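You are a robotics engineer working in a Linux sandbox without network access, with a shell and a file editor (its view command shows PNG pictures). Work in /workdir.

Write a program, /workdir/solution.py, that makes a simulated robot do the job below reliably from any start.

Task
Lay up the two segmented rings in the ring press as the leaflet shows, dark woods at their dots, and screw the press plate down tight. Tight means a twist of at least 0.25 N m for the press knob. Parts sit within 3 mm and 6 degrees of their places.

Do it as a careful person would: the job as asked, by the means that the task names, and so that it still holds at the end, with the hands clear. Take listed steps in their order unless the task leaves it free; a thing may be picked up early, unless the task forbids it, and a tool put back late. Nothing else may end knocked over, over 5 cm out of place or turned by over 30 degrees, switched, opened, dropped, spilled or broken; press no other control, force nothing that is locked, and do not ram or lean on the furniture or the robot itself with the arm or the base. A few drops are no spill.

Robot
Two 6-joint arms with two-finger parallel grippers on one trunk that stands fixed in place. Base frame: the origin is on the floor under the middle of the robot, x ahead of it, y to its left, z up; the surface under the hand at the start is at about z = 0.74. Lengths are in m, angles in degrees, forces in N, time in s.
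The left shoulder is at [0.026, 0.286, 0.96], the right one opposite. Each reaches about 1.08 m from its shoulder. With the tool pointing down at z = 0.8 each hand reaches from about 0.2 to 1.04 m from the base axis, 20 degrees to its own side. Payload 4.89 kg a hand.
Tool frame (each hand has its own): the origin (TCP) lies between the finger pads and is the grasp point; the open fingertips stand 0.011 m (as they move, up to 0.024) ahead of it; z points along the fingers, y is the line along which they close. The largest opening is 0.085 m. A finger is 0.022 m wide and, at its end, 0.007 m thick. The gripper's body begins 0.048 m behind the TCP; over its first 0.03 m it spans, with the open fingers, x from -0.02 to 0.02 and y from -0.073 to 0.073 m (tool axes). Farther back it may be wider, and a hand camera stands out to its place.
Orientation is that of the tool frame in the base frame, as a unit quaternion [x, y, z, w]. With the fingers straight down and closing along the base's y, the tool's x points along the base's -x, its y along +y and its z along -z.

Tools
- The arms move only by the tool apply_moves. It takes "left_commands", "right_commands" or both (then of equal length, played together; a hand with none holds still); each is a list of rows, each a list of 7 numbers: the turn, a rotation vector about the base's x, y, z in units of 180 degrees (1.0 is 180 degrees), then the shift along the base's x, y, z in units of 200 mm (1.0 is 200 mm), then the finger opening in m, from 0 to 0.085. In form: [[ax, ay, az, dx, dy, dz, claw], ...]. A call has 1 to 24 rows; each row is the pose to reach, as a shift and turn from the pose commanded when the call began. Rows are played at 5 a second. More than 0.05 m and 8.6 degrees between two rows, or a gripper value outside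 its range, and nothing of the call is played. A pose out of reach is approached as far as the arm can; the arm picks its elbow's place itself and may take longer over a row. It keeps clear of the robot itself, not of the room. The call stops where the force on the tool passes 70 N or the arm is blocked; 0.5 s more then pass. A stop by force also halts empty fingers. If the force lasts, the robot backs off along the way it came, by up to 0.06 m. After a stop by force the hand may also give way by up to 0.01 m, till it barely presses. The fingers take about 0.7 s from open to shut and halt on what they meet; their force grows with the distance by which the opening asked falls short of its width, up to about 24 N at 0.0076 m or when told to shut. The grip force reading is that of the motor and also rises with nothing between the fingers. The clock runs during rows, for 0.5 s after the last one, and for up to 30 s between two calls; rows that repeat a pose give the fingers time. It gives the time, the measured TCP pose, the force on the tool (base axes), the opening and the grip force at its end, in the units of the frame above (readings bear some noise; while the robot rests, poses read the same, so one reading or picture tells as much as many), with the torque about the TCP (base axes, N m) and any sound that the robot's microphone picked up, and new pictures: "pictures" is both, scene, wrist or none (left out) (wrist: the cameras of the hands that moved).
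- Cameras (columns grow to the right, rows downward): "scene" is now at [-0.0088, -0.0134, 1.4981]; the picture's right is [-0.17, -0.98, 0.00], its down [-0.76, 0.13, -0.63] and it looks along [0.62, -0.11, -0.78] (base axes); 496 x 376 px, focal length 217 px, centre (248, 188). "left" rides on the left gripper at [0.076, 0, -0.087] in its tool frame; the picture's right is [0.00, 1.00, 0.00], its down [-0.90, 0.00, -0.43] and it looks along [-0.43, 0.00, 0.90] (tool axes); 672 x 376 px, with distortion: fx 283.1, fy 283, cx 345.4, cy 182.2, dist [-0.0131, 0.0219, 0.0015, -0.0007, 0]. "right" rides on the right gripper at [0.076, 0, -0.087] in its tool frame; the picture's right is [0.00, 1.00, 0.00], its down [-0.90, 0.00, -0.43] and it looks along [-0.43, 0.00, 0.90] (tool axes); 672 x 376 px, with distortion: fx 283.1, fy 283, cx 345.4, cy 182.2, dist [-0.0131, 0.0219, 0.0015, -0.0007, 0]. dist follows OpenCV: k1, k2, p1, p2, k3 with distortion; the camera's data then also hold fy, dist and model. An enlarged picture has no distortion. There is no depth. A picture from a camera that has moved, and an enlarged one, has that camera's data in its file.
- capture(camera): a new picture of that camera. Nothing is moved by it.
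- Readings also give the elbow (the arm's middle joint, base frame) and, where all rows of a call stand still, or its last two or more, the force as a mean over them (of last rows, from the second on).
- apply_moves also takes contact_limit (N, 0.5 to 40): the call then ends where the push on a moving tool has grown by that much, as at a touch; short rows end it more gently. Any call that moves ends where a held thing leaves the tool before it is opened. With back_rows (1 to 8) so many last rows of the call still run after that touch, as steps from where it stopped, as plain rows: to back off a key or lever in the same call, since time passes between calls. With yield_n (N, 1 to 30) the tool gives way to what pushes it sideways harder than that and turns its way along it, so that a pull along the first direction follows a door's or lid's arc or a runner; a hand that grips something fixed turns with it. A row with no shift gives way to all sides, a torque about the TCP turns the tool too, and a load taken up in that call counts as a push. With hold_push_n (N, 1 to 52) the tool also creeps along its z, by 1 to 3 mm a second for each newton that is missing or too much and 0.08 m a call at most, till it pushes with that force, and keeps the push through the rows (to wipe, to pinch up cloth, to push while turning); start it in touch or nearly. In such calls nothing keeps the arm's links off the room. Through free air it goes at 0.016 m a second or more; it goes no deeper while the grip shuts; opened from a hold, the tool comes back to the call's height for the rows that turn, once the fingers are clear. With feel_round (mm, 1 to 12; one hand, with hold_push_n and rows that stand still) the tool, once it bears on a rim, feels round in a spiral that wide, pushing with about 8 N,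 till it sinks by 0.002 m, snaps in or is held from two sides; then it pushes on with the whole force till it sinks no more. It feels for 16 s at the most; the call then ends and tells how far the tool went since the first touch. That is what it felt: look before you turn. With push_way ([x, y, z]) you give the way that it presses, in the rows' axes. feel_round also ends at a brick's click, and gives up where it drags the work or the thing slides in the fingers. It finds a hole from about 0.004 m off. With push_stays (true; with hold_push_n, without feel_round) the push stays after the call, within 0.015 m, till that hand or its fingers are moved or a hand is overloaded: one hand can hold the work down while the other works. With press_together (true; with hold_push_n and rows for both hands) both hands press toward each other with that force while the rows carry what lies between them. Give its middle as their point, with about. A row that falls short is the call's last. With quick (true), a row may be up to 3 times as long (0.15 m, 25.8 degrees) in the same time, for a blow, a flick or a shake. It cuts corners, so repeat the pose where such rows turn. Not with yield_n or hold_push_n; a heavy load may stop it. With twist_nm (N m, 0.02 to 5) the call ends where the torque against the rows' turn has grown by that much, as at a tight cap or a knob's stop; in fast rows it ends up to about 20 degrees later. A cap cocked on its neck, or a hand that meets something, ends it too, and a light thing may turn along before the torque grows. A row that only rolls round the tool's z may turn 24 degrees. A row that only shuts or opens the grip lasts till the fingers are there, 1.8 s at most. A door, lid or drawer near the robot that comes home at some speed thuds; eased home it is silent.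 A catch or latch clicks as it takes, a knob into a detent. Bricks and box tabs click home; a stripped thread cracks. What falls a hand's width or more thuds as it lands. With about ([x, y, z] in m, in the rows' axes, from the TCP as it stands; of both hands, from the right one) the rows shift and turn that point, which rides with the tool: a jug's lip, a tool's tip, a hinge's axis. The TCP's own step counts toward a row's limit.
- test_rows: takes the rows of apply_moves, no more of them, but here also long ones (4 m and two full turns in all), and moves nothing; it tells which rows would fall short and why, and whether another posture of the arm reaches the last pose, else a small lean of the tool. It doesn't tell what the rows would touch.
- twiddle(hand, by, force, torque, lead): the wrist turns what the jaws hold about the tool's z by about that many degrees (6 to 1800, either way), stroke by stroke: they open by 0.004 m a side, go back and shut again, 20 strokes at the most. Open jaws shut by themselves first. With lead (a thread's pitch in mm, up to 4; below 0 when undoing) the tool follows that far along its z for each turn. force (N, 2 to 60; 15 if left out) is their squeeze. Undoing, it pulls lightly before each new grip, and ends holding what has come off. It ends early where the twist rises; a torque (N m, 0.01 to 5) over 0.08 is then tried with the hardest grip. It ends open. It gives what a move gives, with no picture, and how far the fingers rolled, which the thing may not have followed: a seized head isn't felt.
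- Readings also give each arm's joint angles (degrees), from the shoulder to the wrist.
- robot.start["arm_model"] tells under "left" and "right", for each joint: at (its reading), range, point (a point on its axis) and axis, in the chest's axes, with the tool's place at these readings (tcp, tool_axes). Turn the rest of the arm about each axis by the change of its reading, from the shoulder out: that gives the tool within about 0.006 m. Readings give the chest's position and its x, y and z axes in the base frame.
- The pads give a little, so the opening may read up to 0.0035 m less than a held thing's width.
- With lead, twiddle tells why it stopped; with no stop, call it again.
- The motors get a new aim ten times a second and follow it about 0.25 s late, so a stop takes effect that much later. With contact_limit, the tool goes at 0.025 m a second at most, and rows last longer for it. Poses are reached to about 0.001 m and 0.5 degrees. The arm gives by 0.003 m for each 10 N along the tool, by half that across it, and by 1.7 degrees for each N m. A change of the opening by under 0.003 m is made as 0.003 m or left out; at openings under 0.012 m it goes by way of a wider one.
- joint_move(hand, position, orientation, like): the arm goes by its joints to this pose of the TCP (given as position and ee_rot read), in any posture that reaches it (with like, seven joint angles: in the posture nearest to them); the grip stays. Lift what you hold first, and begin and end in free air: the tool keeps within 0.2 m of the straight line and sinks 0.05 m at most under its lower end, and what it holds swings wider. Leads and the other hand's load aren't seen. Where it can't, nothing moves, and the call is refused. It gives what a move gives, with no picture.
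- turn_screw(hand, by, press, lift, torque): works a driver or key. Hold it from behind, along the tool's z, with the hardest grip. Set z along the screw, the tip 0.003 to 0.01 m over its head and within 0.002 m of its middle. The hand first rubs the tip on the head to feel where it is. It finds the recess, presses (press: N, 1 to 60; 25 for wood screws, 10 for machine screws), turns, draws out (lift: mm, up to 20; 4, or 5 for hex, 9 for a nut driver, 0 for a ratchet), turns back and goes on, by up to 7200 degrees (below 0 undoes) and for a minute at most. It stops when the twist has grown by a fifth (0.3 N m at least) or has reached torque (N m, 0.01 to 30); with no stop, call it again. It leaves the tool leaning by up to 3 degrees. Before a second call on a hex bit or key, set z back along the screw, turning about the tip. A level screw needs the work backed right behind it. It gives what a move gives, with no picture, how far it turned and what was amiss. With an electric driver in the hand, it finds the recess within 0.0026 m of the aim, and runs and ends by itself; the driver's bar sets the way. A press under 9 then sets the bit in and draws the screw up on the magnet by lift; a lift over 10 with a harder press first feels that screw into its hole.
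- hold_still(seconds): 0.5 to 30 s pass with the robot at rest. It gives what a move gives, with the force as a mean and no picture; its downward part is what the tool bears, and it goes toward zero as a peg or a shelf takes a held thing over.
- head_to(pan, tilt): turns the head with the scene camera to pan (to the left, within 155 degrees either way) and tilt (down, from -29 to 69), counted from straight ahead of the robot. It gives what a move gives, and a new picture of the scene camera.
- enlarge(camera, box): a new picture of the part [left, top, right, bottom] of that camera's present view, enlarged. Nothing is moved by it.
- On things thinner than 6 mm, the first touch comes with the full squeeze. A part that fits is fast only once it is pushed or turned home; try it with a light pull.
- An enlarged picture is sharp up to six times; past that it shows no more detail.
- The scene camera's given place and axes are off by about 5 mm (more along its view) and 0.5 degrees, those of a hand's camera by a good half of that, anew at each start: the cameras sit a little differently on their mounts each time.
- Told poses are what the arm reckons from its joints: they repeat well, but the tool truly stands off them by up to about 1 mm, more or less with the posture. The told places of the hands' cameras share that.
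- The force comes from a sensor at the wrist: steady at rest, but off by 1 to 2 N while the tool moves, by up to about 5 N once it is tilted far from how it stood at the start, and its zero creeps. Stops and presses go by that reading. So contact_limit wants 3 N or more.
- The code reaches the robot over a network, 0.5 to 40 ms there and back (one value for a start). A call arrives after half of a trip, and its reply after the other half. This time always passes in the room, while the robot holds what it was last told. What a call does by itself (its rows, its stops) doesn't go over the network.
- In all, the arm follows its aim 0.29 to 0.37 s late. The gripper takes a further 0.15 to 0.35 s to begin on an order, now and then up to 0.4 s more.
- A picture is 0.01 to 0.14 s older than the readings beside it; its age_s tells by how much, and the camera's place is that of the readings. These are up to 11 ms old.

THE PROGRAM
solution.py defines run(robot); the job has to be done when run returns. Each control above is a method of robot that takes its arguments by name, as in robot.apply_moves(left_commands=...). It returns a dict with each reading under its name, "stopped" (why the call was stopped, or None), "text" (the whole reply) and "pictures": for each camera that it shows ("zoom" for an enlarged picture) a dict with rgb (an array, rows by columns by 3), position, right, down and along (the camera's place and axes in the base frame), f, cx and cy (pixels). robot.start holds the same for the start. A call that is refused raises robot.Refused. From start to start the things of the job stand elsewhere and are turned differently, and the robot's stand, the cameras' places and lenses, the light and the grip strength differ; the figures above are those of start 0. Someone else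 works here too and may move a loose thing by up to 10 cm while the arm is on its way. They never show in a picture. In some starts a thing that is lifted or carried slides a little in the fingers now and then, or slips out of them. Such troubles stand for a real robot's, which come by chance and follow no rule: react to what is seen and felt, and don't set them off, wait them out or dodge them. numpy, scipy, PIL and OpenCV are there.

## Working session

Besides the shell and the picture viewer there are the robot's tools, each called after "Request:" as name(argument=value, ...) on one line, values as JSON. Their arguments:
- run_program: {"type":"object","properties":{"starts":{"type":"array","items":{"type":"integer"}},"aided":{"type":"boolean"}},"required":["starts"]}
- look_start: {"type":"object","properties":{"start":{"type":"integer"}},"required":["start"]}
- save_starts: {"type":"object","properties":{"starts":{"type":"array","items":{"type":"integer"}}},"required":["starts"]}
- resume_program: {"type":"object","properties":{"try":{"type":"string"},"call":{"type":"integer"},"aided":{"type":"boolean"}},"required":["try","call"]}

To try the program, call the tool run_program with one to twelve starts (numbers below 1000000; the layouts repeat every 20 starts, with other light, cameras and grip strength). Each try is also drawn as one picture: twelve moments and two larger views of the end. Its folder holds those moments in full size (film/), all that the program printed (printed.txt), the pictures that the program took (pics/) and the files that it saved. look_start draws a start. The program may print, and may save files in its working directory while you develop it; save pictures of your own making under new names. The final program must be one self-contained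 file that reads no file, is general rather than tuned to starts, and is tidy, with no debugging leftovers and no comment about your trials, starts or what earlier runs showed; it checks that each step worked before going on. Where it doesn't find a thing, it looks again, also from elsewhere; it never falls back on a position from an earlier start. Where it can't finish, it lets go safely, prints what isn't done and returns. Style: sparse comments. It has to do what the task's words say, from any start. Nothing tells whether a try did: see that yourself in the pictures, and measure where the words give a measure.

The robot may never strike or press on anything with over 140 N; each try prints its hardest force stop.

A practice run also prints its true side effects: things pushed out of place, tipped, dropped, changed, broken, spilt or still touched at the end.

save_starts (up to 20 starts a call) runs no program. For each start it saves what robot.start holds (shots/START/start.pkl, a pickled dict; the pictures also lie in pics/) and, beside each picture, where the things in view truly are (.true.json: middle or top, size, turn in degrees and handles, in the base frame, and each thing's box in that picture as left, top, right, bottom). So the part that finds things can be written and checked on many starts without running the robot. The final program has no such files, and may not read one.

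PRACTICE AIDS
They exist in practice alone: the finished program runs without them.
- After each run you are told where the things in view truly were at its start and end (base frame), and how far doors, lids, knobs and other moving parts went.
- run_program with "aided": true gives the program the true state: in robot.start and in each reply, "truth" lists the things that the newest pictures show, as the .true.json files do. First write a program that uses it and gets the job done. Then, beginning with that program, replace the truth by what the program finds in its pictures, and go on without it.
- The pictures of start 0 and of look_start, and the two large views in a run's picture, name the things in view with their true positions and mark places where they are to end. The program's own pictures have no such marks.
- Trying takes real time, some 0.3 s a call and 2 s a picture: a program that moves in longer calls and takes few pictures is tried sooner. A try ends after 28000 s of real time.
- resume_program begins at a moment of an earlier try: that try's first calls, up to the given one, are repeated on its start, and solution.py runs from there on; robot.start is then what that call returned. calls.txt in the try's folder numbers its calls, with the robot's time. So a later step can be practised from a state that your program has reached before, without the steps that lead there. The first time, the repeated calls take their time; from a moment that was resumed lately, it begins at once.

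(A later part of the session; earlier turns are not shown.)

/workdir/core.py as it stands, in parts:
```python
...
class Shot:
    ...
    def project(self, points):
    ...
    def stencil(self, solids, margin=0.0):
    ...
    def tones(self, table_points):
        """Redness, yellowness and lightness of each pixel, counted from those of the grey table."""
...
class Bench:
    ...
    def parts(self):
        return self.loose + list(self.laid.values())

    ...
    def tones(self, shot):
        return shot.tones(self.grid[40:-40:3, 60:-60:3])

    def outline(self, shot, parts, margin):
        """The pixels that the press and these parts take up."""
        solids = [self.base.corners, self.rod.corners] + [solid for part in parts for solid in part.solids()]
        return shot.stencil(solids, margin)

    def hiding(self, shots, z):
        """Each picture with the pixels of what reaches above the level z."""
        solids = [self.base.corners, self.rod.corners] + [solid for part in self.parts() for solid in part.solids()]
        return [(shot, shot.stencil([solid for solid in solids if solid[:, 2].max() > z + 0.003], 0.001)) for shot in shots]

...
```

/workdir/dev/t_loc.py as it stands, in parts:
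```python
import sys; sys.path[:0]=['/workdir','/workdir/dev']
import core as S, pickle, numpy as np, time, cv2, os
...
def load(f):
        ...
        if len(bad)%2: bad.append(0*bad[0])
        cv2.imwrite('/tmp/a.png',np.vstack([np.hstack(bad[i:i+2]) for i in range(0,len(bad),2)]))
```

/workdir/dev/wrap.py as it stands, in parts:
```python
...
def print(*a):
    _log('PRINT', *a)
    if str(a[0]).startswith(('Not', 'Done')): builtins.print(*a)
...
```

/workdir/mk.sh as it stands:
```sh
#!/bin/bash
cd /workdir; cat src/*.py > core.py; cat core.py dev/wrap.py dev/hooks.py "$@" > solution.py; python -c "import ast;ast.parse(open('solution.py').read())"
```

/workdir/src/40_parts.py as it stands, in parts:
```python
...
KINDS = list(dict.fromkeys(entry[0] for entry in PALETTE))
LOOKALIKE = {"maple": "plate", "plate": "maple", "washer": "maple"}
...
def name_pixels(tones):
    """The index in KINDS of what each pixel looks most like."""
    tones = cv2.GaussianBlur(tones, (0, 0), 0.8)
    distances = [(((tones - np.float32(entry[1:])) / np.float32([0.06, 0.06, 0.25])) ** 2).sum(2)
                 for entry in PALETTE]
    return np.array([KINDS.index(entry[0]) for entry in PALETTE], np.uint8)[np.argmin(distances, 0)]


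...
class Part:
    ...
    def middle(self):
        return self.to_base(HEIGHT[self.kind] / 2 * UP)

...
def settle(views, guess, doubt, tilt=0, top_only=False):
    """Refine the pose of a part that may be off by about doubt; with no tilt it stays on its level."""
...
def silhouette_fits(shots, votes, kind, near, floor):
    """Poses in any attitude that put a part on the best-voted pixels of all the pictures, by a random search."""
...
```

```bash
cd /workdir && cat src/20_arm.py src/60_plan.py
```

```text
# ---------------------------------------------------------------- hands

LENS = np.array([0.076, 0.0, -0.087])
LENS_TILT = 25.6
WIDE = 0.085
BALL = np.vstack([ring_of(1, 16), ring_of(0.87, 12) - 0.5 * UP, ring_of(0.5, 8) - 0.87 * UP, [-UP]])


@dataclass(frozen=True)
class Pose:
    """A TCP pose. A positive lean lifts the camera's side of the hand; yaw counts whole turns."""
    at: np.ndarray
    yaw: float = 0.0
    lean: float = 0.0
    roll: float = 0.0

    @cached_property
    def axes(self):
        return rot_z(self.yaw) @ rot_y(180 + self.lean) @ rot_x(self.roll)

    @property
    def angles(self):
        return np.array([self.yaw, self.lean, self.roll])

    def moved(self, shift=0.0, yaw=0.0):
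        return Pose(self.at + shift, self.yaw + yaw, self.lean, self.roll)

    def level(self, z):
        return self.moved((z - self.at[2]) * UP)

    def backed(self, by):
        """The pose as far up as it gets without a move across the pads."""
        up = UP - self.axes[2, 1] * self.axes[:, 1]
        return self.moved(by * up / np.linalg.norm(up))

    def toward(self, other, share):
        return Pose(self.at + share * (other.at - self.at), *(self.angles + share * (other.angles - self.angles)))

    def steps_to(self, other, stride):
        yaw, lean, roll = np.abs(other.angles - self.angles)
        count = max(np.linalg.norm(other.at - self.at) / stride, np.hypot(yaw + roll, lean) / 8)
        count = int(np.ceil(count - 1e-6))
        return [self.toward(other, (i + 1) / count) for i in range(count)]


def pose_with(point, target, *angles):
    """The pose that brings a point of the tool frame to the target."""
    return Pose(target - Pose(target, *angles).axes @ point, *angles)


def angles_of(axes, near):
    """The yaw nearest to near, the lean and the roll of a hand with these axes."""
    yaw = near + wrap(bearing(-axes[:, 0]) - near)
    lean = np.degrees(np.arcsin(np.clip(axes[2, 0], -1, 1)))
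    return yaw, lean, bearing((axes[:, 1] @ Pose(UP, yaw, lean).axes)[1:])


def looking_at(point, away, yaw, lean, aside=0.0):
    """The pose from which the hand's camera has a point just above the fingers, or so many degrees aside."""
    sight = rot_y(8 - LENS_TILT) @ [0, np.sin(np.radians(aside)), np.cos(np.radians(aside))]
    return pose_with(LENS + away * sight, point, yaw, lean)


def tip_reach(opening):
    return np.sqrt(0.0575 ** 2 - (opening / 2 - 0.0055) ** 2) - 0.0329


def finger_solids(opening):
    """Convex pieces of both fingers and the palm, as corners in the tool frame."""
    h, tip = opening / 2, tip_reach(opening)
    one = [
        box((-0.011, 0.011), (h, h + 0.0075), (tip - 0.038, tip)),
        box((-0.0075, 0.0075), (h, h + 0.0135), (tip - 0.040, tip - 0.006)),
        box((-0.0145, 0.0145), (h + 0.001, h + 0.033), (tip - 0.058, tip - 0.040)),
        np.vstack([box((-0.0135, 0.0135), (h + 0.019, h + 0.033), [tip - 0.052]),
                   box((-0.0135, 0.0135), (0.045, 0.071), [-0.085])]),
        np.vstack([box((-0.0195, 0.0195), (h + 0.001, h + 0.016), [tip - 0.046]),
                   box((-0.0195, 0.0195), (0.005, 0.021), [-0.080])]),
    ]
    palm = np.vstack([box((-0.014, 0.014), (-0.020, 0.020), [-0.050]),
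                      box((-0.014, 0.014), (-0.044, 0.044), [-0.085])])
    return one + [solid * [1, -1, 1] for solid in one] + [palm]


WRIST_SOLIDS = [
    prism(ring_of(0.043, 8), -0.200, -0.090),
    box((0.064, 0.103), (-0.030, 0.030), (-0.116, -0.077)),
    box((-0.057, -0.033), (-0.015, 0.015), (-0.117, -0.074)),
]


def edge_points(solids, spacing):
    """Points along all lines between the corners of each solid."""
    points = [np.linspace(a, b, 2 + int(np.linalg.norm(a - b) / spacing))
              for solid in solids for a, b in itertools.combinations(solid, 2)]
    points = np.vstack(points)
    return points[np.unique(np.round(points / spacing * 2), axis=0, return_index=True)[1]]


@lru_cache(maxsize=None)
def hand_points(opening):
    return np.vstack([edge_points(finger_solids(opening), 0.005), edge_points(WRIST_SOLIDS, 0.015)])


class Arm:
    UPPER_AND_FORE, WRIST_ASIDE, WRIST_AHEAD, WRIST_TO_TCP = 0.817, 0.127, 0.100, 0.242

    def __init__(self, robot, side):
        start = robot.start
        self.robot, self.side = robot, side
        self.sign = 1 if side == "left" else -1
        self.shoulder = np.add(start["chest position"], start["arm_model"][side]["point"][0])
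        self.home = Pose(np.array([0.42, 0.45 * self.sign, 1.10]))
        self.mount = np.zeros(6)
        self.grip = WIDE
        self.read(start)
        self.aim_at, self.aim_axes = self.at, self.axes
        self.pose = self.measured()

    def read(self, reply):
        self.reply = reply
        self.at = np.array(reply[self.side + "_position"])
        self.axes = Rot.from_quat(reply[self.side + "_ee_rot"]).as_matrix()
        self.opening = reply[self.side + "_opening"]
        self.twist = reply[self.side + "_torque"][2]
        self.joints = reply[self.side + "_joint angles"]

    def measured(self):
        return Pose(self.at, *angles_of(self.axes, self.sign * (self.joints[6] - self.joints[0])))

    def wrist(self, pose):
        """The wrist's three corners from the hand back, and the bearing of the arm."""
        along = pose.axes[:, 2]
        first = pose.at - self.WRIST_TO_TCP * along
        out = max(flat_distance(first, self.shoulder), 0.2)
        swing = bearing(first - self.shoulder) + self.sign * np.degrees(np.arcsin(self.WRIST_ASIDE / out))
        aside = heading(swing + 90)
        ahead = np.array([-along[2] * aside[1], along[2] * aside[0], along[0] * aside[1] - along[1] * aside[0]])
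        second = first - self.WRIST_AHEAD * ahead / np.linalg.norm(ahead)
        return first, second, second + self.sign * self.WRIST_ASIDE * aside, swing

    def slack(self, pose):
        """How well the pose lies within the arm's reach and its wrist's range; below 0 it does not."""
        first, second, third, swing = self.wrist(pose)
        span = np.linalg.norm(third - self.shoulder)
        roll = -bearing((first - second) @ pose.axes * [-1, 1, 1])
        roll = pose.yaw - swing + wrap(roll - pose.yaw + swing)
        return min(self.UPPER_AND_FORE - 0.008 - span, span - 0.22, (171 - abs(roll)) * 0.003,
                   self.sign * pose.at[1] + 0.25)

    def unwound(self, pose):
        """The same pose with the whole turns that suit the wrist."""
        swing = self.wrist(pose)[3]
        return pose.moved(yaw=swing + wrap(pose.yaw - swing) - pose.yaw)

    def body(self, pose, opening):
        """Points on the hand and the wrist's housings."""
        first, second, third, _ = self.wrist(pose)
        knuckles = np.array([pose.at - 0.19 * pose.axes[:, 2], first, first + 0.2 * (first - second),
                             second, (second + third) / 2, third])
        return np.vstack([hand_points(round(opening, 3)) @ pose.axes.T + pose.at,
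                          (knuckles[:, None] + 0.056 * BALL).reshape(-1, 3)])

    def go(self, *poses, grip=None, stride=0.04, settle=0, **options):
        """Play a path through the poses. Returns whether it ran to its end."""
        if grip is not None:
            self.grip = min(grip, WIDE)
        path = []
        for start, end in zip((self.pose,) + poses, poses):
            path += start.steps_to(end, stride)
        path = path or [self.pose]
        path += path[-1:] * settle
        for first in range(0, len(path), 20):
            if not self.play(path[first:first + 20], options):
                return False
        return True

    def play(self, path, options):
        rows = [[*Rot.from_matrix(pose.axes @ self.aim_axes.T).as_rotvec() / np.pi,
                 *(pose.at - self.aim_at) / 0.2, self.grip] for pose in path]
        commands = {self.side + "_commands": np.array(rows).tolist()}
        self.read(self.robot.apply_moves(**commands, **options))
        end = path[-1]
        miss = Rot.from_matrix(self.axes @ end.axes.T)
        arrived = np.linalg.norm(self.at - end.at) < 0.004 and np.degrees(miss.magnitude()) < 2
        if self.reply["stopped"] or not arrived:
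            self.resync()
            return False
        # The commanded pose is not reported, so its estimate is drawn gently to the readings.
        self.pose = end
        self.aim_at = end.at + 0.2 * (self.at - end.at)
        self.aim_axes = Rot.from_rotvec(0.2 * miss.as_rotvec()).as_matrix() @ end.axes
        return True

    def resync(self):
        self.aim_at, self.aim_axes, self.pose = self.at, self.axes, self.measured()

    def shot(self):
        shot = Shot(self.robot.capture(camera=self.side)["pictures"][self.side], self.mount)
        shot.cover([self.at + solid @ self.axes.T for solid in finger_solids(self.opening)], 0.002)
        return shot



# ---------------------------------------------------------------- planning

LOOK_RISE = 0.032
OVER_FENCE = FENCE_H + 0.0015
SLIDE_IN = 0.0035
LET_GO = 0.006
WIND_BACK = 140
PAST_TIPPING = 38


@dataclass
class Grasp:
    """A way to hold a part: width is what lies between the pads, part is how it lies once they are shut."""
    pose: Pose
    width: float
    part: Part
    cost: float = 0.0


@dataclass
class Plan:
    arm: Arm
    part: Part
    grasp: Grasp
    opening: float
    target: Part
    cost: float


def grasps(part):
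    def grasp(width, turn, lean, low, cost, ahead=0.0, offset=(0, 0, 0)):
        yaw = part.yaw + turn
        tips = part.to_base(np.array(offset)) + ahead * heading(yaw)
        tips[2] = part.at[2] + low + 0.011 * np.sin(np.radians(abs(lean)))
        return Grasp(pose_with(tip_reach(width) * UP, tips, yaw, lean), width, part, cost)

    if part.askew:
        return rough_grasps(part)
    if part.kind not in LAYUP:
        width, low, step = {"plate": (2 * HUB_R, PLATE_H + 0.002, 30), "washer": (2 * WASHER_R, 0.0018, 30),
                            "knob": (KNOB_ACROSS, 0.007, 60)}[part.kind]
        return [grasp(width, turn, lean, low, abs(lean) / 6)
                for turn in range(0, 360, step) for lean in (0, -10, 10, -20, 20)]
    across = [grasp(SEG_W, turn, lean, 0.0085, cost + extra, ahead)
              for turn in (90, -90)
              for lean, cost in ((30, 0), (37, 0.2), (44, 1.5), (20, 1.5), (0, 4))
              for ahead, extra in ((-0.004, 0), (-0.001, 0.2), (-0.008, 2), (0.005, 2))]
    by_the_ends = [grasp(SEG_LENGTH[part.kind], turn, lean, 0.004, 8 + lean / 25, offset=(0.009, 0, 0))
                   for turn in (0, 180) for lean in (0, 25)]
    return across + by_the_ends


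def rough_grasps(part):
    """Ways to hold a part that does not lie flat, well enough to move it."""
    handle = part.solids()[part.kind == "plate"]
    normals = part.axes.T[{"plate": [1], "knob": [1], "washer": [2, 1]}.get(part.kind, [0, 2])]
    found = []
    for normal, turn in itertools.product(normals[np.abs(normals[:, 2]) < 0.77], (90, -90)):
        yaw, width = bearing(normal) + turn, np.ptp(handle @ heading(bearing(normal)))
        squared = part.shifted(np.append([0, 0, 0], np.degrees(np.arcsin(normal[2])) * heading(bearing(normal) + 90)))
        for lean, deep, ahead in itertools.product((0, 20, -20, 37, -35, 55, 70), (0.006, 0.001, -0.005), (0, 0.007, -0.007)):
            pose = pose_with((tip_reach(width) - deep) * UP, handle.mean(0) + ahead * heading(yaw), yaw, lean)
            cost = abs(lean) / 30 + 300 * (0.006 - deep) + 200 * abs(ahead) + 4 * abs(normal[2])
            found.append(Grasp(pose, width, squared, cost))
    return found


def carried(pose, part, target):
    """Where a hand that holds the part at this pose has to go to set it on the target."""
    angles = angles_of(target.axes @ part.axes.T @ pose.axes, pose.yaw)
    return pose_with((part.middle - pose.at) @ pose.axes, target.middle, *angles)


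def way_in(place):
    """Shifts from a segment's seat on the way there: walnut from within the fence, light woods as wedges."""
    outward = place.axes[:, 0] * {"walnut": -0.0015, "purpleheart": 0.0}.get(place.kind, SLIDE_IN)
    low = (OVER_FENCE if place.kind == "maple" else 0.003) * UP
    return [outward + LOOK_RISE * UP, outward + low, low]


class Planner:
    def __init__(self, bench, arms):
        self.bench, self.arms = bench, arms
        self.tried = []

    def ease(self, arm, poses, opening, part, ample):
        """The cost of these poses for their want of reach and room; infinite if they cannot be taken."""
        slack = min(arm.slack(pose) for pose in poses)
        if slack < 0:
            return np.inf
        room = min(self.bench.room(arm.body(pose, opening), but=part) for pose in poses)
        return np.inf if room < 0.0003 else 4 * max(0, 1 - slack / 0.04) ** 2 + 3 * max(0, 1 - room / ample)

    def taking(self, arm, part, grasp):
        """The cost of a grasp and the opening to come down with."""
        pose = arm.unwound(grasp.pose)
        poses = [pose, pose.moved(0.012 * UP), pose.moved(LOOK_RISE * UP)]
        best = (np.inf, None)
        for spare, cost in ((0.014, 0), (0.010, 0.7), (0.006, 2)):
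            if cost < best[0]:
                cost += self.ease(arm, poses, grasp.width + spare, part, 0.004)
                best = min(best, (cost, grasp.width + spare), key=lambda pair: pair[0])
        repeats = sum(arm is other and flat_distance(part.at, at) < 0.01 and abs(wrap(pose.yaw - yaw)) < 25
                      for other, at, yaw in self.tried)
        return best[0] + grasp.cost + 5 * repeats, best[1]

    def setting(self, arm, part, grasp, target):
        """The cost of setting the part on the target with this grasp."""
        seat = arm.unwound(carried(grasp.pose, grasp.part, target))
        upright = part.kind != "knob" or target.at[2] < self.bench.centre[2] or abs(seat.lean) < 4
        if abs(seat.roll) > 55 or not -45 < seat.lean < 75 or not upright:
            return np.inf
        return (self.ease(arm, [seat], grasp.width, part, 0.001) / 2 + abs(seat.roll) / 20
                + self.ease(arm, [seat, seat.backed(0.05)], grasp.width + LET_GO, part, 0.002) / 2)

    def options(self, part, targets, busy):
        """For each target, the best plan that takes the part there, or None."""
        best = [None] * len(targets)
        for grasp, arm in itertools.product(sorted(grasps(part), key=lambda grasp: grasp.cost), self.arms):
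            if all(plan and plan.cost < grasp.cost + 1.5 for plan in best):
                break
            cost, opening = self.taking(arm, part, grasp)
            cost += (arm is not busy) * 0.8 + 6 * max(0, -arm.sign * part.at[1])
            for i, target in enumerate(targets):
                if cost < (best[i].cost if best[i] else np.inf):
                    if part.kind not in LAYUP and target in self.bench.places:
                        target = self.facing(arm, part, grasp, target)
                    total = cost + self.setting(arm, part, grasp, target)
                    if total < (best[i].cost if best[i] else np.inf):
                        taken = Grasp(arm.unwound(grasp.pose), grasp.width, grasp.part)
                        best[i] = Plan(arm, part, taken, opening, target, total)
        return best

    @staticmethod
    def facing(arm, part, grasp, target):
        """A round part's target, turned to suit the wrist, which is wound back for the knob."""
        yaw = arm.wrist(Pose(target.at))[3] + WIND_BACK * (part.kind == "knob")
        return Part(part.kind, target.at, rot_z(part.yaw + yaw - grasp.pose.yaw))

    def direct(self, parts, places, busy):
        """The best plan that fills one of the places and leaves good plans for the others."""
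        plans = [self.options(part, places, busy) for part in parts]
        costs = np.array([[plan.cost if plan else 100.0 for plan in row] for row in plans])
        chosen = [plans[i][j] for i, j in zip(*linear_sum_assignment(costs)) if plans[i][j]]
        return min(chosen, key=lambda plan: plan.cost, default=None)

    def relay(self, parts, busy):
        """A plan that moves one of the parts, or else a neighbour in its way, to a free spot."""
        neighbours = [other for other in self.bench.loose if other not in parts
                      and any(flat_distance(other.at, part.at) < 0.075 for part in parts)]
        for part in parts + neighbours:
            for targets in self.asides(part):
                plans = [plan for plan in self.options(part, targets, busy) if plan]
                if plans:
                    return min(plans, key=lambda plan: plan.cost)
        return None

    def asides(self, part):
        """Groups of poses in which to set the part aside: flat, or else tipped so far that it falls the right way."""
        tipped = (90, -90) if part.kind == "knob" else (PAST_TIPPING, -PAST_TIPPING, 180 - PAST_TIPPING, PAST_TIPPING - 180)
        for tips in [(0,), tipped][:1 + bool(part.askew)]:
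            for spot in self.bench.free_spots(part)[:40:10]:
                turned = [Part(part.kind, spot, rot_z(yaw) @ rot_y(tip)) for yaw in (45, 135, 225, 315) for tip in tips]
                yield [one.moved(spot - [*one.middle[:2], np.vstack(one.solids())[:, 2].min()]) for one in turned]

    def route(self, arm, start, goal, opening, held):
        """Poses that lead to the goal clear of everything, low and round the press where that can be."""
        load = np.empty((0, 3)) if held is None else edge_points(held.solids(), 0.01)

        def room(pose):
            return self.bench.room(np.vstack([arm.body(pose, opening), pose.at + load @ pose.axes.T]))

        needed = min(0.007, room(start), room(goal)) - 0.001
        slack = min(0.0, arm.slack(start), arm.slack(goal)) - 0.001
        for _, way in sorted(self.ways(arm, start, goal, held is not None), key=lambda pair: pair[0]):
            path = [pose for a, b in zip([start] + way, way) for pose in a.steps_to(b, 0.015)]
            if all(arm.slack(pose) > slack for pose in path) and all(room(pose) > needed for pose in path):
                return way
        raise Setback("there is no clear way")

    def ways(self, arm, start, goal, laden):
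        """Ways to the goal with their costs: at several heights, by several detours, turning early or late."""
        centre = self.bench.centre
        detours = [[], [np.array([0.5, (start.at[1] + goal.at[1]) / 2])]]
        detours += [[centre + 0.17 * heading(bearing(goal.at - centre) + sense * 45 * k) for k in range(count, -1, -1)]
                    for count in range(5) for sense in (1, -1)[:1 + bool(count)]]
        lowest = min(start.at[2], goal.at[2])
        levels = [lowest] + [z for z in self.bench.table + np.array([0.10, 0.15, 0.20, 0.33]) if z > lowest]
        for z, detour in itertools.product(levels, detours):
            first, last = (pose.level(z) if z > pose.at[2] and arm.slack(pose.level(z)) > 0 else pose
                           for pose in (start, goal))
            points = np.array([first.at] + [np.append(point[:2], z) for point in detour] + [last.at])
            lengths = np.cumsum(np.linalg.norm(np.diff(points, axis=0, prepend=points[:1]), axis=1))
            samples = np.vstack([np.linspace(a, b, 1 + int(np.linalg.norm(a - b) / 0.01))
                                 for a, b in zip(points, points[1:])])
            over_press = 0.01 * (np.linalg.norm((samples - centre)[:, :2], axis=1) < 0.12).sum()
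            cost = lengths[-1] + (z - lowest) * (10 if laden else 1) + 4 * over_press * laden
            evenly = [Pose(point, *start.toward(goal, share).angles)
                      for point, share in zip(points, lengths / max(lengths[-1], 1e-9))]
            yield cost, evenly + [last, goal]
            yield cost + 0.5, [first] + [Pose(pose.at, pose.yaw) for pose in evenly] + [last, goal]
            for k in range(len(points)):
                yield cost + 0.3, ([Pose(point, *start.angles) for point in points[:k + 1]]
                                   + [Pose(point, *goal.angles) for point in points[k:]] + [goal])
```

```bash
cd /workdir && cat src/70_job.py
```

```text
# ---------------------------------------------------------------- the job

TOUCH = 4.0
TWIDDLE_NM, TIGHT_NM = 0.40, 0.35
STEPS_ALLOWED = 90


class Job:
    def __init__(self, robot):
        self.robot = robot
        self.arms = [Arm(robot, side) for side in ("left", "right")]
        self.bench = self.planner = self.busy = None
        self.held, self.width = None, 0.0
        self.lost, self.unchecked = [], False

    def do(self):
        self.get_bearings()
        for _ in range(STEPS_ALLOWED):
            try:
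                if self.held:
                    self.put_by()
                elif self.lost:
                    self.retrieve(self.lost.pop())
                elif self.unchecked:
                    self.review()
                elif self.bench.open_places():
                    self.fill_one(self.bench.open_places())
                else:
                    return
            except Setback as setback:
                print("Trying again:", setback)
        raise Trouble("too many steps had to be repeated")

    def left_to_do(self):
        if self.bench is None:
            return "everything"
        kinds = [place.kind for place in self.bench.places if place not in self.bench.laid]
        return ", ".join(f"{kinds.count(kind)} {kind}" for kind in dict.fromkeys(kinds)) or "nothing"

    def withdraw(self):
        """Set down what is held and take the hand clear."""
        arm = self.busy
        if self.held:
            try:
                self.put_by()
            except (Setback, Trouble):
                if self.held:
                    arm.go(arm.pose.level(self.bench.table + 0.015), contact_limit=TOUCH)
                    self.let_go(arm)
        if arm:
            try:
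                self.park()
            except Setback:
                arm.go(arm.pose.moved(0.1 * UP))

    # Getting about

    def move(self, arm, *poses, **options):
        """Arm.go, with a check that what the hand held is still there."""
        arrived = arm.go(*poses, **options)
        if self.held and (arm.opening < 0.6 * self.width or "left the tool" in (arm.reply["stopped"] or "")):
            self.lose(self.held.held_by(arm))
            arm.go(arm.pose.moved(0.05 * UP), grip=self.width)
            raise Setback(f"a {self.lost[-1].kind} slipped out")
        return arrived

    def lose(self, part):
        self.held = None
        self.bench.forget(part)
        self.lost.append(part)
        self.unchecked |= flat_distance(part.at, self.bench.centre) < (0.20 if part.kind == "plate" else 0.13)

    def travel(self, arm, goal, opening=0.0, lift=0.0):
        if self.busy not in (None, arm):
            self.park()
        self.busy = arm
        top = arm.pose.at[2] + lift
        for _ in range(3):
            start = arm.pose.level(max(top, arm.pose.at[2]))
            way = self.planner.route(arm, start, goal, max(opening, arm.opening), self.held)
            if self.move(arm, start, *way, grip=opening, settle=1):
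                return
        raise Setback("the arm did not get through")

    def park(self):
        self.travel(self.busy, self.busy.home, self.busy.grip)
        self.busy = None

    # Looking

    def get_bearings(self):
        self.chart_from(self.find_press())
        for arm in self.arms:
            arm.go(arm.home)
        shots, presses = [], []
        for arm in self.arms:
            overview = self.overview(arm)
            presses.append(self.calibrate(arm, overview))
            shots += overview
        self.chart_from(np.mean(presses, 0))
        self.take_in(shots)

    def chart_from(self, press):
        self.bench = Bench(press)
        self.planner = Planner(self.bench, self.arms)

    def take_in(self, shots):
        for shot in shots:
            self.bench.observe(shot)
        self.bench.chart(shots)

    def find_press(self):
        picture = self.robot.start["pictures"]["scene"]
        for pan, tilt in ((0, 45), (20, 40), (-20, 40), (0, 55), (0, 30)):
            score, press = spot_press(Shot(picture))
            if score > 0.55:
                return press
            picture = self.robot.head_to(pan=pan, tilt=tilt)["pictures"]["scene"]
        raise Trouble("the ring press was not found")

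    def overview(self, arm, aside=0.17, ahead=0.0):
        shots = []
        for x, lean in ((-0.21, 22), (-0.12, 12), (-0.02, 3), (0.06, -12)):
            eye = self.bench.centre + [x + ahead, arm.sign * aside, 0.29]
            self.travel(arm, pose_with(LENS, eye, 0, lean), 0.0)
            shots.append(arm.shot())
        return shots

    def calibrate(self, arm, overview):
        """Find how the hand's camera sits, from pictures of the press. Returns the press's pose."""
        for extra in (0, 25, -25):
            shots = []
            for yaw, lean in ((-20, -20), (60, 15), (-110, 15), (-20, 10)):
                poses = [looking_at(self.bench.centre, 0.25, arm.sign * (yaw + extra), share * lean) for share in (1, 0.5, 0)]
                self.travel(arm, max(poses, key=lambda pose: min(arm.slack(pose), 0.02)), WIDE)
                shots.append(arm.shot())
            press, mount, score = calibrate(shots, overview)
            if score > 0.7:
                arm.mount = mount
                return press
        raise Trouble(f"the {arm.side} camera did not show the press clearly")

    def survey(self, point):
        """Pictures of a point from three sides."""
        arm, shots = self.busy, []
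        for lean, aside in ((17, 28), (-10, 0), (17, -28)):
            poses = (arm.unwound(looking_at(point, away, yaw, lean - less, aside))
                     for yaw, less, away in itertools.product((0, 45, -45, 90, -90, 180), (0, 12), (0.24, 0.28)))
            pose = next((pose for pose in poses if self.planner.ease(arm, [pose], WIDE, None, ROOMY) < 2), None)
            if pose:
                self.travel(arm, pose, WIDE)
                shots.append(arm.shot())
        if len(shots) < 2:
            raise Setback("there is no good view")
        return shots

    def search(self, kind):
        """Look over the whole table again, from other places each time, and over the press."""
        for aside, ahead in ((0.17, 0.0), (0.27, -0.05), (0.05, 0.04)):
            for arm in sorted(self.arms, key=lambda arm: arm is not self.busy):
                self.take_in(self.overview(arm, aside, ahead))
                if any(part.kind == kind for part in self.bench.loose):
                    return
            if self.retrieve(Part(kind, self.bench.centre)):
                return
        raise Trouble(f"no loose {kind} was found")

    def retrieve(self, lost):
        """Find a part round about where it was last known, however it lies now."""
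        bench = self.bench
        near = np.append(lost.middle[:2], bench.table + 0.02)
        shots = self.survey(near)
        part = bench.locate(shots, lost.kind, near)
        if part:
            bench.enter(part)
        for shot in shots:
            bench.observe(shot)
        return part

    def measure(self, shots, place):
        """The laid part as the pictures show it, counted from the press."""
        guess = self.bench.laid[place]
        return settle(self.bench.hiding(shots, guess.top), guess, 0.003, tilt=2 * (len(shots) > 1), top_only=True)

    def aligned(self, shot):
        shot.at = shot.at - self.bench.offset(shot)
        return shot

    def inspect(self, arm, place):
        """Enter a part that was just let go as laid; unless it shows in its place, a review is due."""
        laid = self.bench.laid
        laid[place] = place
        part = self.measure([self.aligned(arm.shot())], place)
        good = part.score > 0.6 and part.fills(place)
        if good:
            laid[place] = part
        self.unchecked |= not good or (place.kind in LAYUP and len(laid) % 8 == 0)

    def review(self):
        """Measure the uppermost laid parts from above, and give up those that are out of place."""
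        laid = self.bench.laid
        if laid:
            level = max(place.at[2] for place in laid)
            shots = [self.aligned(shot) for shot in self.survey(np.append(self.bench.centre[:2], level + SEG_H))]
            for place in [place for place in laid if place.at[2] == level]:
                part = self.measure(shots, place)
                del laid[place]
                if part.score < 0.55:
                    self.lost.append(place)
                else:
                    self.bench.enter(self.bench.at_rest(part))
        self.unchecked = False

    # Taking

    def fill_one(self, places):
        kind, strays = places[0].kind, self.bench.strays()
        parts = strays[:1] or [part for part in self.bench.loose if part.kind == kind]
        if not parts:
            return self.search(kind)
        parts.sort(key=lambda part: (part.score < SURE, flat_distance(part.at, self.bench.centre)))
        parts = parts[:len(places)]
        ready = parts[0].kind == kind and not parts[0].askew and len(strays) < 2
        direct = ready and self.planner.direct(parts, places, self.busy)
        plan = direct or self.planner.relay(parts, self.busy)
        if plan is None:
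            raise Trouble(f"there is no room to take a {parts[0].kind}")
        self.take(plan)
        place = min(places, key=lambda place: flat_distance(place.at, plan.target.at))
        if not direct:
            self.set_aside(plan.arm, plan.target)
        elif kind in LAYUP:
            self.lay(plan.arm, place)
        elif kind == "knob":
            self.screw(plan.arm, plan.target, place)
        else:
            self.slip_over_rod(plan.arm, plan.target, place)

    def take(self, plan):
        arm, part = plan.arm, plan.part
        self.planner.tried.append((arm, part.at, plan.grasp.pose.yaw))
        self.travel(arm, plan.grasp.pose.moved(LOOK_RISE * UP), plan.opening)
        grasp, opening = plan.grasp, plan.opening
        if not part.askew:
            part = self.look_closely(arm, part)
            grasp = Grasp(carried(grasp.pose, plan.part, part), grasp.width, part)
            cost, opening = self.planner.taking(arm, part, grasp)
            if cost == np.inf:
                raise Setback(f"a {part.kind} has less room than it seemed")
        above = grasp.pose.moved(LOOK_RISE * UP)
        arm.go(above, grip=opening)
        if arm.go(grasp.pose, contact_limit=TOUCH + 1):
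            arm.go(grip=0.0)
            least = 0.005 if part.askew else grasp.width - 0.004
            if least < arm.opening < grasp.width + 0.005:
                self.bench.forget(part)
                self.held, self.width = grasp.part.within(arm), arm.opening
                self.held.at[1] *= part.askew or grasp.width > 0.05
                return
            arm.go(grip=opening)
        arm.go(arm.pose.level(above.at[2]))
        self.lose(part)
        raise Setback(f"the grip on a {part.kind} failed")

    def look_closely(self, arm, expected):
        """The part under the hand, if it lies as expected."""
        bench, kind, shot = self.bench, expected.kind, arm.shot()
        near = [part for part in bench.observe(shot) if part.kind == kind and flat_distance(part.at, expected.at) < 0.022]
        bench.forget(expected)
        if not near:
            part = settle(bench.hiding([shot], expected.top), expected, 0.004, top_only=expected.at[2] > bench.table)
            if part.score < 0.7:
                self.lose(expected)
                raise Setback(f"a {kind} is not where it was")
            near = [part]
            bench.loose.append(part)
        part = near[0]
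        turn = wrap(part.yaw - expected.yaw, {"knob": 60, "plate": 1, "washer": 1}.get(kind, 360))
        if abs(turn) > 10 or flat_distance(part.at, expected.at) > 0.005:
            self.planner.tried.pop()
            raise Setback(f"a {kind} lies otherwise than it seemed")
        part.axes = rot_z(expected.yaw + turn)
        return part

    def look_at_held(self, arm, shot):
        """Measure how the part sits in the fingers, where it may have slid."""
        guess, views = self.held.held_by(arm), [(shot, None)]
        ahead, closing = heading(arm.pose.yaw), arm.axes[:, 1]
        freedoms = np.array([[*0.003 * ahead, 0, 0, 0], [*0.0004 * closing, 0, 0, 0], [*0.0005 * UP, 0, 0, 0],
                             [0, 0, 0, *1.0 * closing], [0, 0, 0, *(3 if guess.kind == "knob" else 0.5) * UP]])
        part = fit_part(views, guess, freedoms, (7, 5, 3, 2, 2))
        if part.score < 0.85:
            slid = best_of(fit_part(views, guess.shifted(np.append(shift * ahead, turn * closing)),
                                    freedoms * np.c_[[1, 1, 6, 5, 1]], (9, 7, 5, 3, 2, 2))
                           for shift in (-0.007, 0, 0.007) for turn in (-12, 0, 12))
            part = slid if slid.score > part.score + 0.15 else part
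        if part.score > 0.5:
            self.held = part.within(arm)
        return part

    # Putting down

    def seat_pose(self, arm, target):
        return arm.unwound(carried(arm.pose, self.held.held_by(arm.pose), target))

    def setting(self, arm, target):
        part = self.held.held_by(arm.pose)
        return self.planner.setting(arm, part, Grasp(arm.pose, self.width, part), target)

    def line_up(self, arm, target, shift):
        """Bring the held part to the shift from its target, by sight. Returns the hand's pose at the seat."""
        hover = self.seat_pose(arm, target).moved(shift)
        self.travel(arm, hover, lift=0.05 * (flat_distance(arm.at, hover.at) > 0.005 or arm.at[2] < hover.at[2] - 0.005))
        shot = arm.shot()
        seen = self.look_at_held(arm, shot)
        seat = self.seat_pose(arm, target).moved(self.bench.offset(shot, [seen]))
        slid = flat_distance(seat.moved(shift).at, hover.at) > 0.004 or abs(seat.lean - hover.lean) > 3
        if slid and self.setting(arm, target) == np.inf:
            raise Setback(f"the {target.kind} has slid in the fingers")
        self.move(arm, seat.moved(shift))
        return seat

    def let_go(self, arm, spare=LET_GO):
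        self.held = None
        arm.go(grip=self.width + spare)
        arm.go(arm.pose.backed(0.04))

    def lay(self, arm, place):
        shifts = way_in(place)
        seat = self.line_up(arm, place, shifts[0])
        self.move(arm, *(seat.moved(shift) for shift in shifts[1:]), seat.moved(-0.0025 * UP), contact_limit=TOUCH)
        if arm.at[2] - seat.at[2] > 0.013:
            self.unchecked = True
            raise Setback(f"the {place.kind} met something on its way in")
        if arm.at[2] - seat.at[2] > 0.002:
            inward = seat.moved(-0.0008 * place.axes[:, 0])
            raised = arm.pose.moved(0.002 * UP)
            self.move(arm, raised, inward.level(raised.at[2]))
            self.move(arm, inward.moved(-0.0025 * UP), contact_limit=TOUCH + 2)
        self.unchecked |= arm.at[2] - seat.at[2] > 0.0025
        self.let_go(arm)
        self.inspect(arm, place)

    def onto_rod(self, arm, target, depth):
        """Lower the held part over the rod's tip by depth. Returns the hand's pose at the seat."""
        tip = self.bench.centre[2] + ROD_H - target.at[2]
        for _ in range(3):
            seat = self.line_up(arm, target, (tip + 0.006) * UP)
            goal = seat.moved((tip - depth) * UP)
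            self.move(arm, goal.moved(-0.002 * UP), stride=0.01, contact_limit=TOUCH + 2)
            if arm.at[2] - goal.at[2] > min(0.003, depth / 2):
                self.move(arm, settle=2, hold_push_n=6, feel_round=4, push_way=[0, 0, -1])
                arm.resync()
            if arm.at[2] - goal.at[2] < min(0.003, depth / 2):
                return seat
            self.move(arm, arm.pose.level(seat.at[2] + tip + 0.006))
        raise Setback(f"the {target.kind} did not go over the rod")

    def slip_over_rod(self, arm, target, place):
        self.onto_rod(arm, target, self.bench.centre[2] + ROD_H - place.at[2])
        self.let_go(arm, 0.012)
        self.inspect(arm, place)

    def screw(self, arm, target, place):
        seat = self.onto_rod(arm, target, 0.003)
        self.move(arm, arm.pose.moved(yaw=-2 * WIND_BACK), hold_push_n=4)
        arm.resync()
        started = arm.pose
        self.move(arm, started.moved(0.0045 * UP), settle=1)
        if arm.at[2] - started.at[2] > 0.003:
            raise Setback("the knob did not take the thread")
        self.move(arm, arm.pose.moved(-0.003 * UP))
        self.held = None
        for _ in range(8):
            arm.read(self.robot.twiddle(hand=arm.side, by=900, lead=PITCH_MM, torque=TWIDDLE_NM))
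            arm.resync()
            gone = arm.opening < 0.03
            tight = not gone and arm.reply["stopped"] and self.feels_tight(arm)
            if gone or tight:
                break
        down = arm.at[2] - seat.at[2] < 0.004
        arm.go(grip=0.06)
        arm.go(arm.pose.moved(0.04 * UP))
        if gone:
            self.lose(place)
            raise Setback("the knob fell off")
        if not (tight and down):
            raise Trouble("the knob did not come down tight")
        self.bench.laid[place] = place

    def feels_tight(self, arm):
        """Turn the knob on in small steps till it bears the twist, if it does."""
        zero, twists = arm.twist, [0.0, 0.0]
        arm.go(grip=0.0)
        while len(twists) < 12 and np.mean(twists[-2:]) < TIGHT_NM:
            arm.go(arm.pose.moved(yaw=-2), settle=2)
            twists.append(arm.twist - zero)
        arm.go(grip=0.06)
        return np.mean(twists[-2:]) >= TIGHT_NM

    def put_by(self):
        """Set the held part on a free spot, to take it anew."""
        arm = self.busy
        for targets in self.planner.asides(self.held.held_by(arm.pose)):
            target = min(targets, key=lambda target: self.setting(arm, target))
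            if self.setting(arm, target) < np.inf:
                return self.set_aside(arm, target)
        raise Trouble(f"there is no free spot for the {self.held.kind}")

    def set_aside(self, arm, target):
        seat = self.seat_pose(arm, target)
        self.travel(arm, seat.moved(LOOK_RISE * UP), lift=0.05)
        self.move(arm, seat.moved(-0.004 * UP), contact_limit=TOUCH)
        self.let_go(arm)
        self.lose(target)


def run(robot):
    job = Job(robot)
    try:
        job.do()
    except (Trouble, Setback, robot.Refused) as trouble:
        print(f"Not finished: {trouble}. Left to do: {job.left_to_do()}.")
    else:
        print("Done: both rings are laid up and the press plate is screwed down tight.")
    job.withdraw()
```

```bash
cd /workdir && ./mk.sh >/dev/null; ls runs/*/locate*.pkl | awk -F/ '{print $2}' | uniq -c; cat > /tmp/d1.py <<'E'
import sys; sys.path[:0]=['/workdir','/workdir/dev']
from t_loc import *
b,shots,kind,near,t=load(sys.argv[1])
print(kind,near,t)
S_=S
def votes_of(self,shots,kind):
    solids = [self.rod.corners] + [solid for part in self.parts() for solid in part.solids()]
    twins = [solid for part in self.parts() if part.kind == kind for solid in part.solids()]
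    votes=[]
    for shot in shots:
        names = S.name_pixels(self.tones(shot))
        similar = (names == S.KINDS.index(S.LOOKALIKE.get(kind, kind))) & (self.outline(shot, self.parts(), 0.002) == 0)
        vote = np.max([names == S.KINDS.index(kind), 0.8 * similar, 0.25 * shot.stencil(solids)], 0).astype(np.float32)
        vote[shot.stencil(twins + [self.base.corners] * (kind == "plate"), 0.002) > 0] *= S.UNKNOWN
        votes.append(vote)
    return votes
votes=votes_of(b,shots,kind)
for g in S.silhouette_fits(shots,votes,kind,near,b.table):
    p=S.settle(b.hiding(shots,g.middle[2]),g,0.003,tilt=8)
    print((g.middle-t['centre'])*1000,round(g.tilt),round(g.score,3),'->',(p.middle-t['centre'])*1000,round(p.tilt),round(p.score,2))
ims=[]
for s,v in zip(shots,votes):
    c=s.project(np.array(t['centre'])); im=np.clip(s.rgb[:,:,::-1],0,255).astype(np.uint8)
    vv=cv2.cvtColor((v*255).astype(np.uint8),cv2.COLOR_GRAY2BGR)
    ims.append(np.vstack([cv2.resize(cv2.getRectSubPix(x,(140,140),tuple(c.tolist())),None,fx=3,fy=3) for x in (im,vv)]))
cv2.imwrite('/tmp/a.png',np.hstack(ims))
E
OMP_NUM_THREADS=1 python /tmp/d1.py runs/018_start10/locate_0033.pkl
```

```text
      3 017_start10
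      3 018_start10
      2 019_start11
     39 019_start12
     81 019_start13
     10 019_start3
cherry [0.4 0.  0.8] {'name': 'cherry segment', 'centre': [0.43, 0.005, 0.75], 'size': [0.026, 0.056, 0.02], 'yaw': 135.0, 'tilt': 0, 'foot_top_z': [0.74, 0.76]}
[-4.7  1.8 11.1] 74 0.87 -> [-4.   4.1 17.9] 73 0.41
[-4.2  1.7 11.4] 82 0.859 -> [-5.   4.1 11. ] 80 0.33
[-3.5 -1.1 11.9] 66 0.848 -> [-3.5  0.   8.4] 72 0.36
[-0.8  4.6 10.7] 82 0.842 -> [-0.1  3.7  9.3] 71 0.3
```

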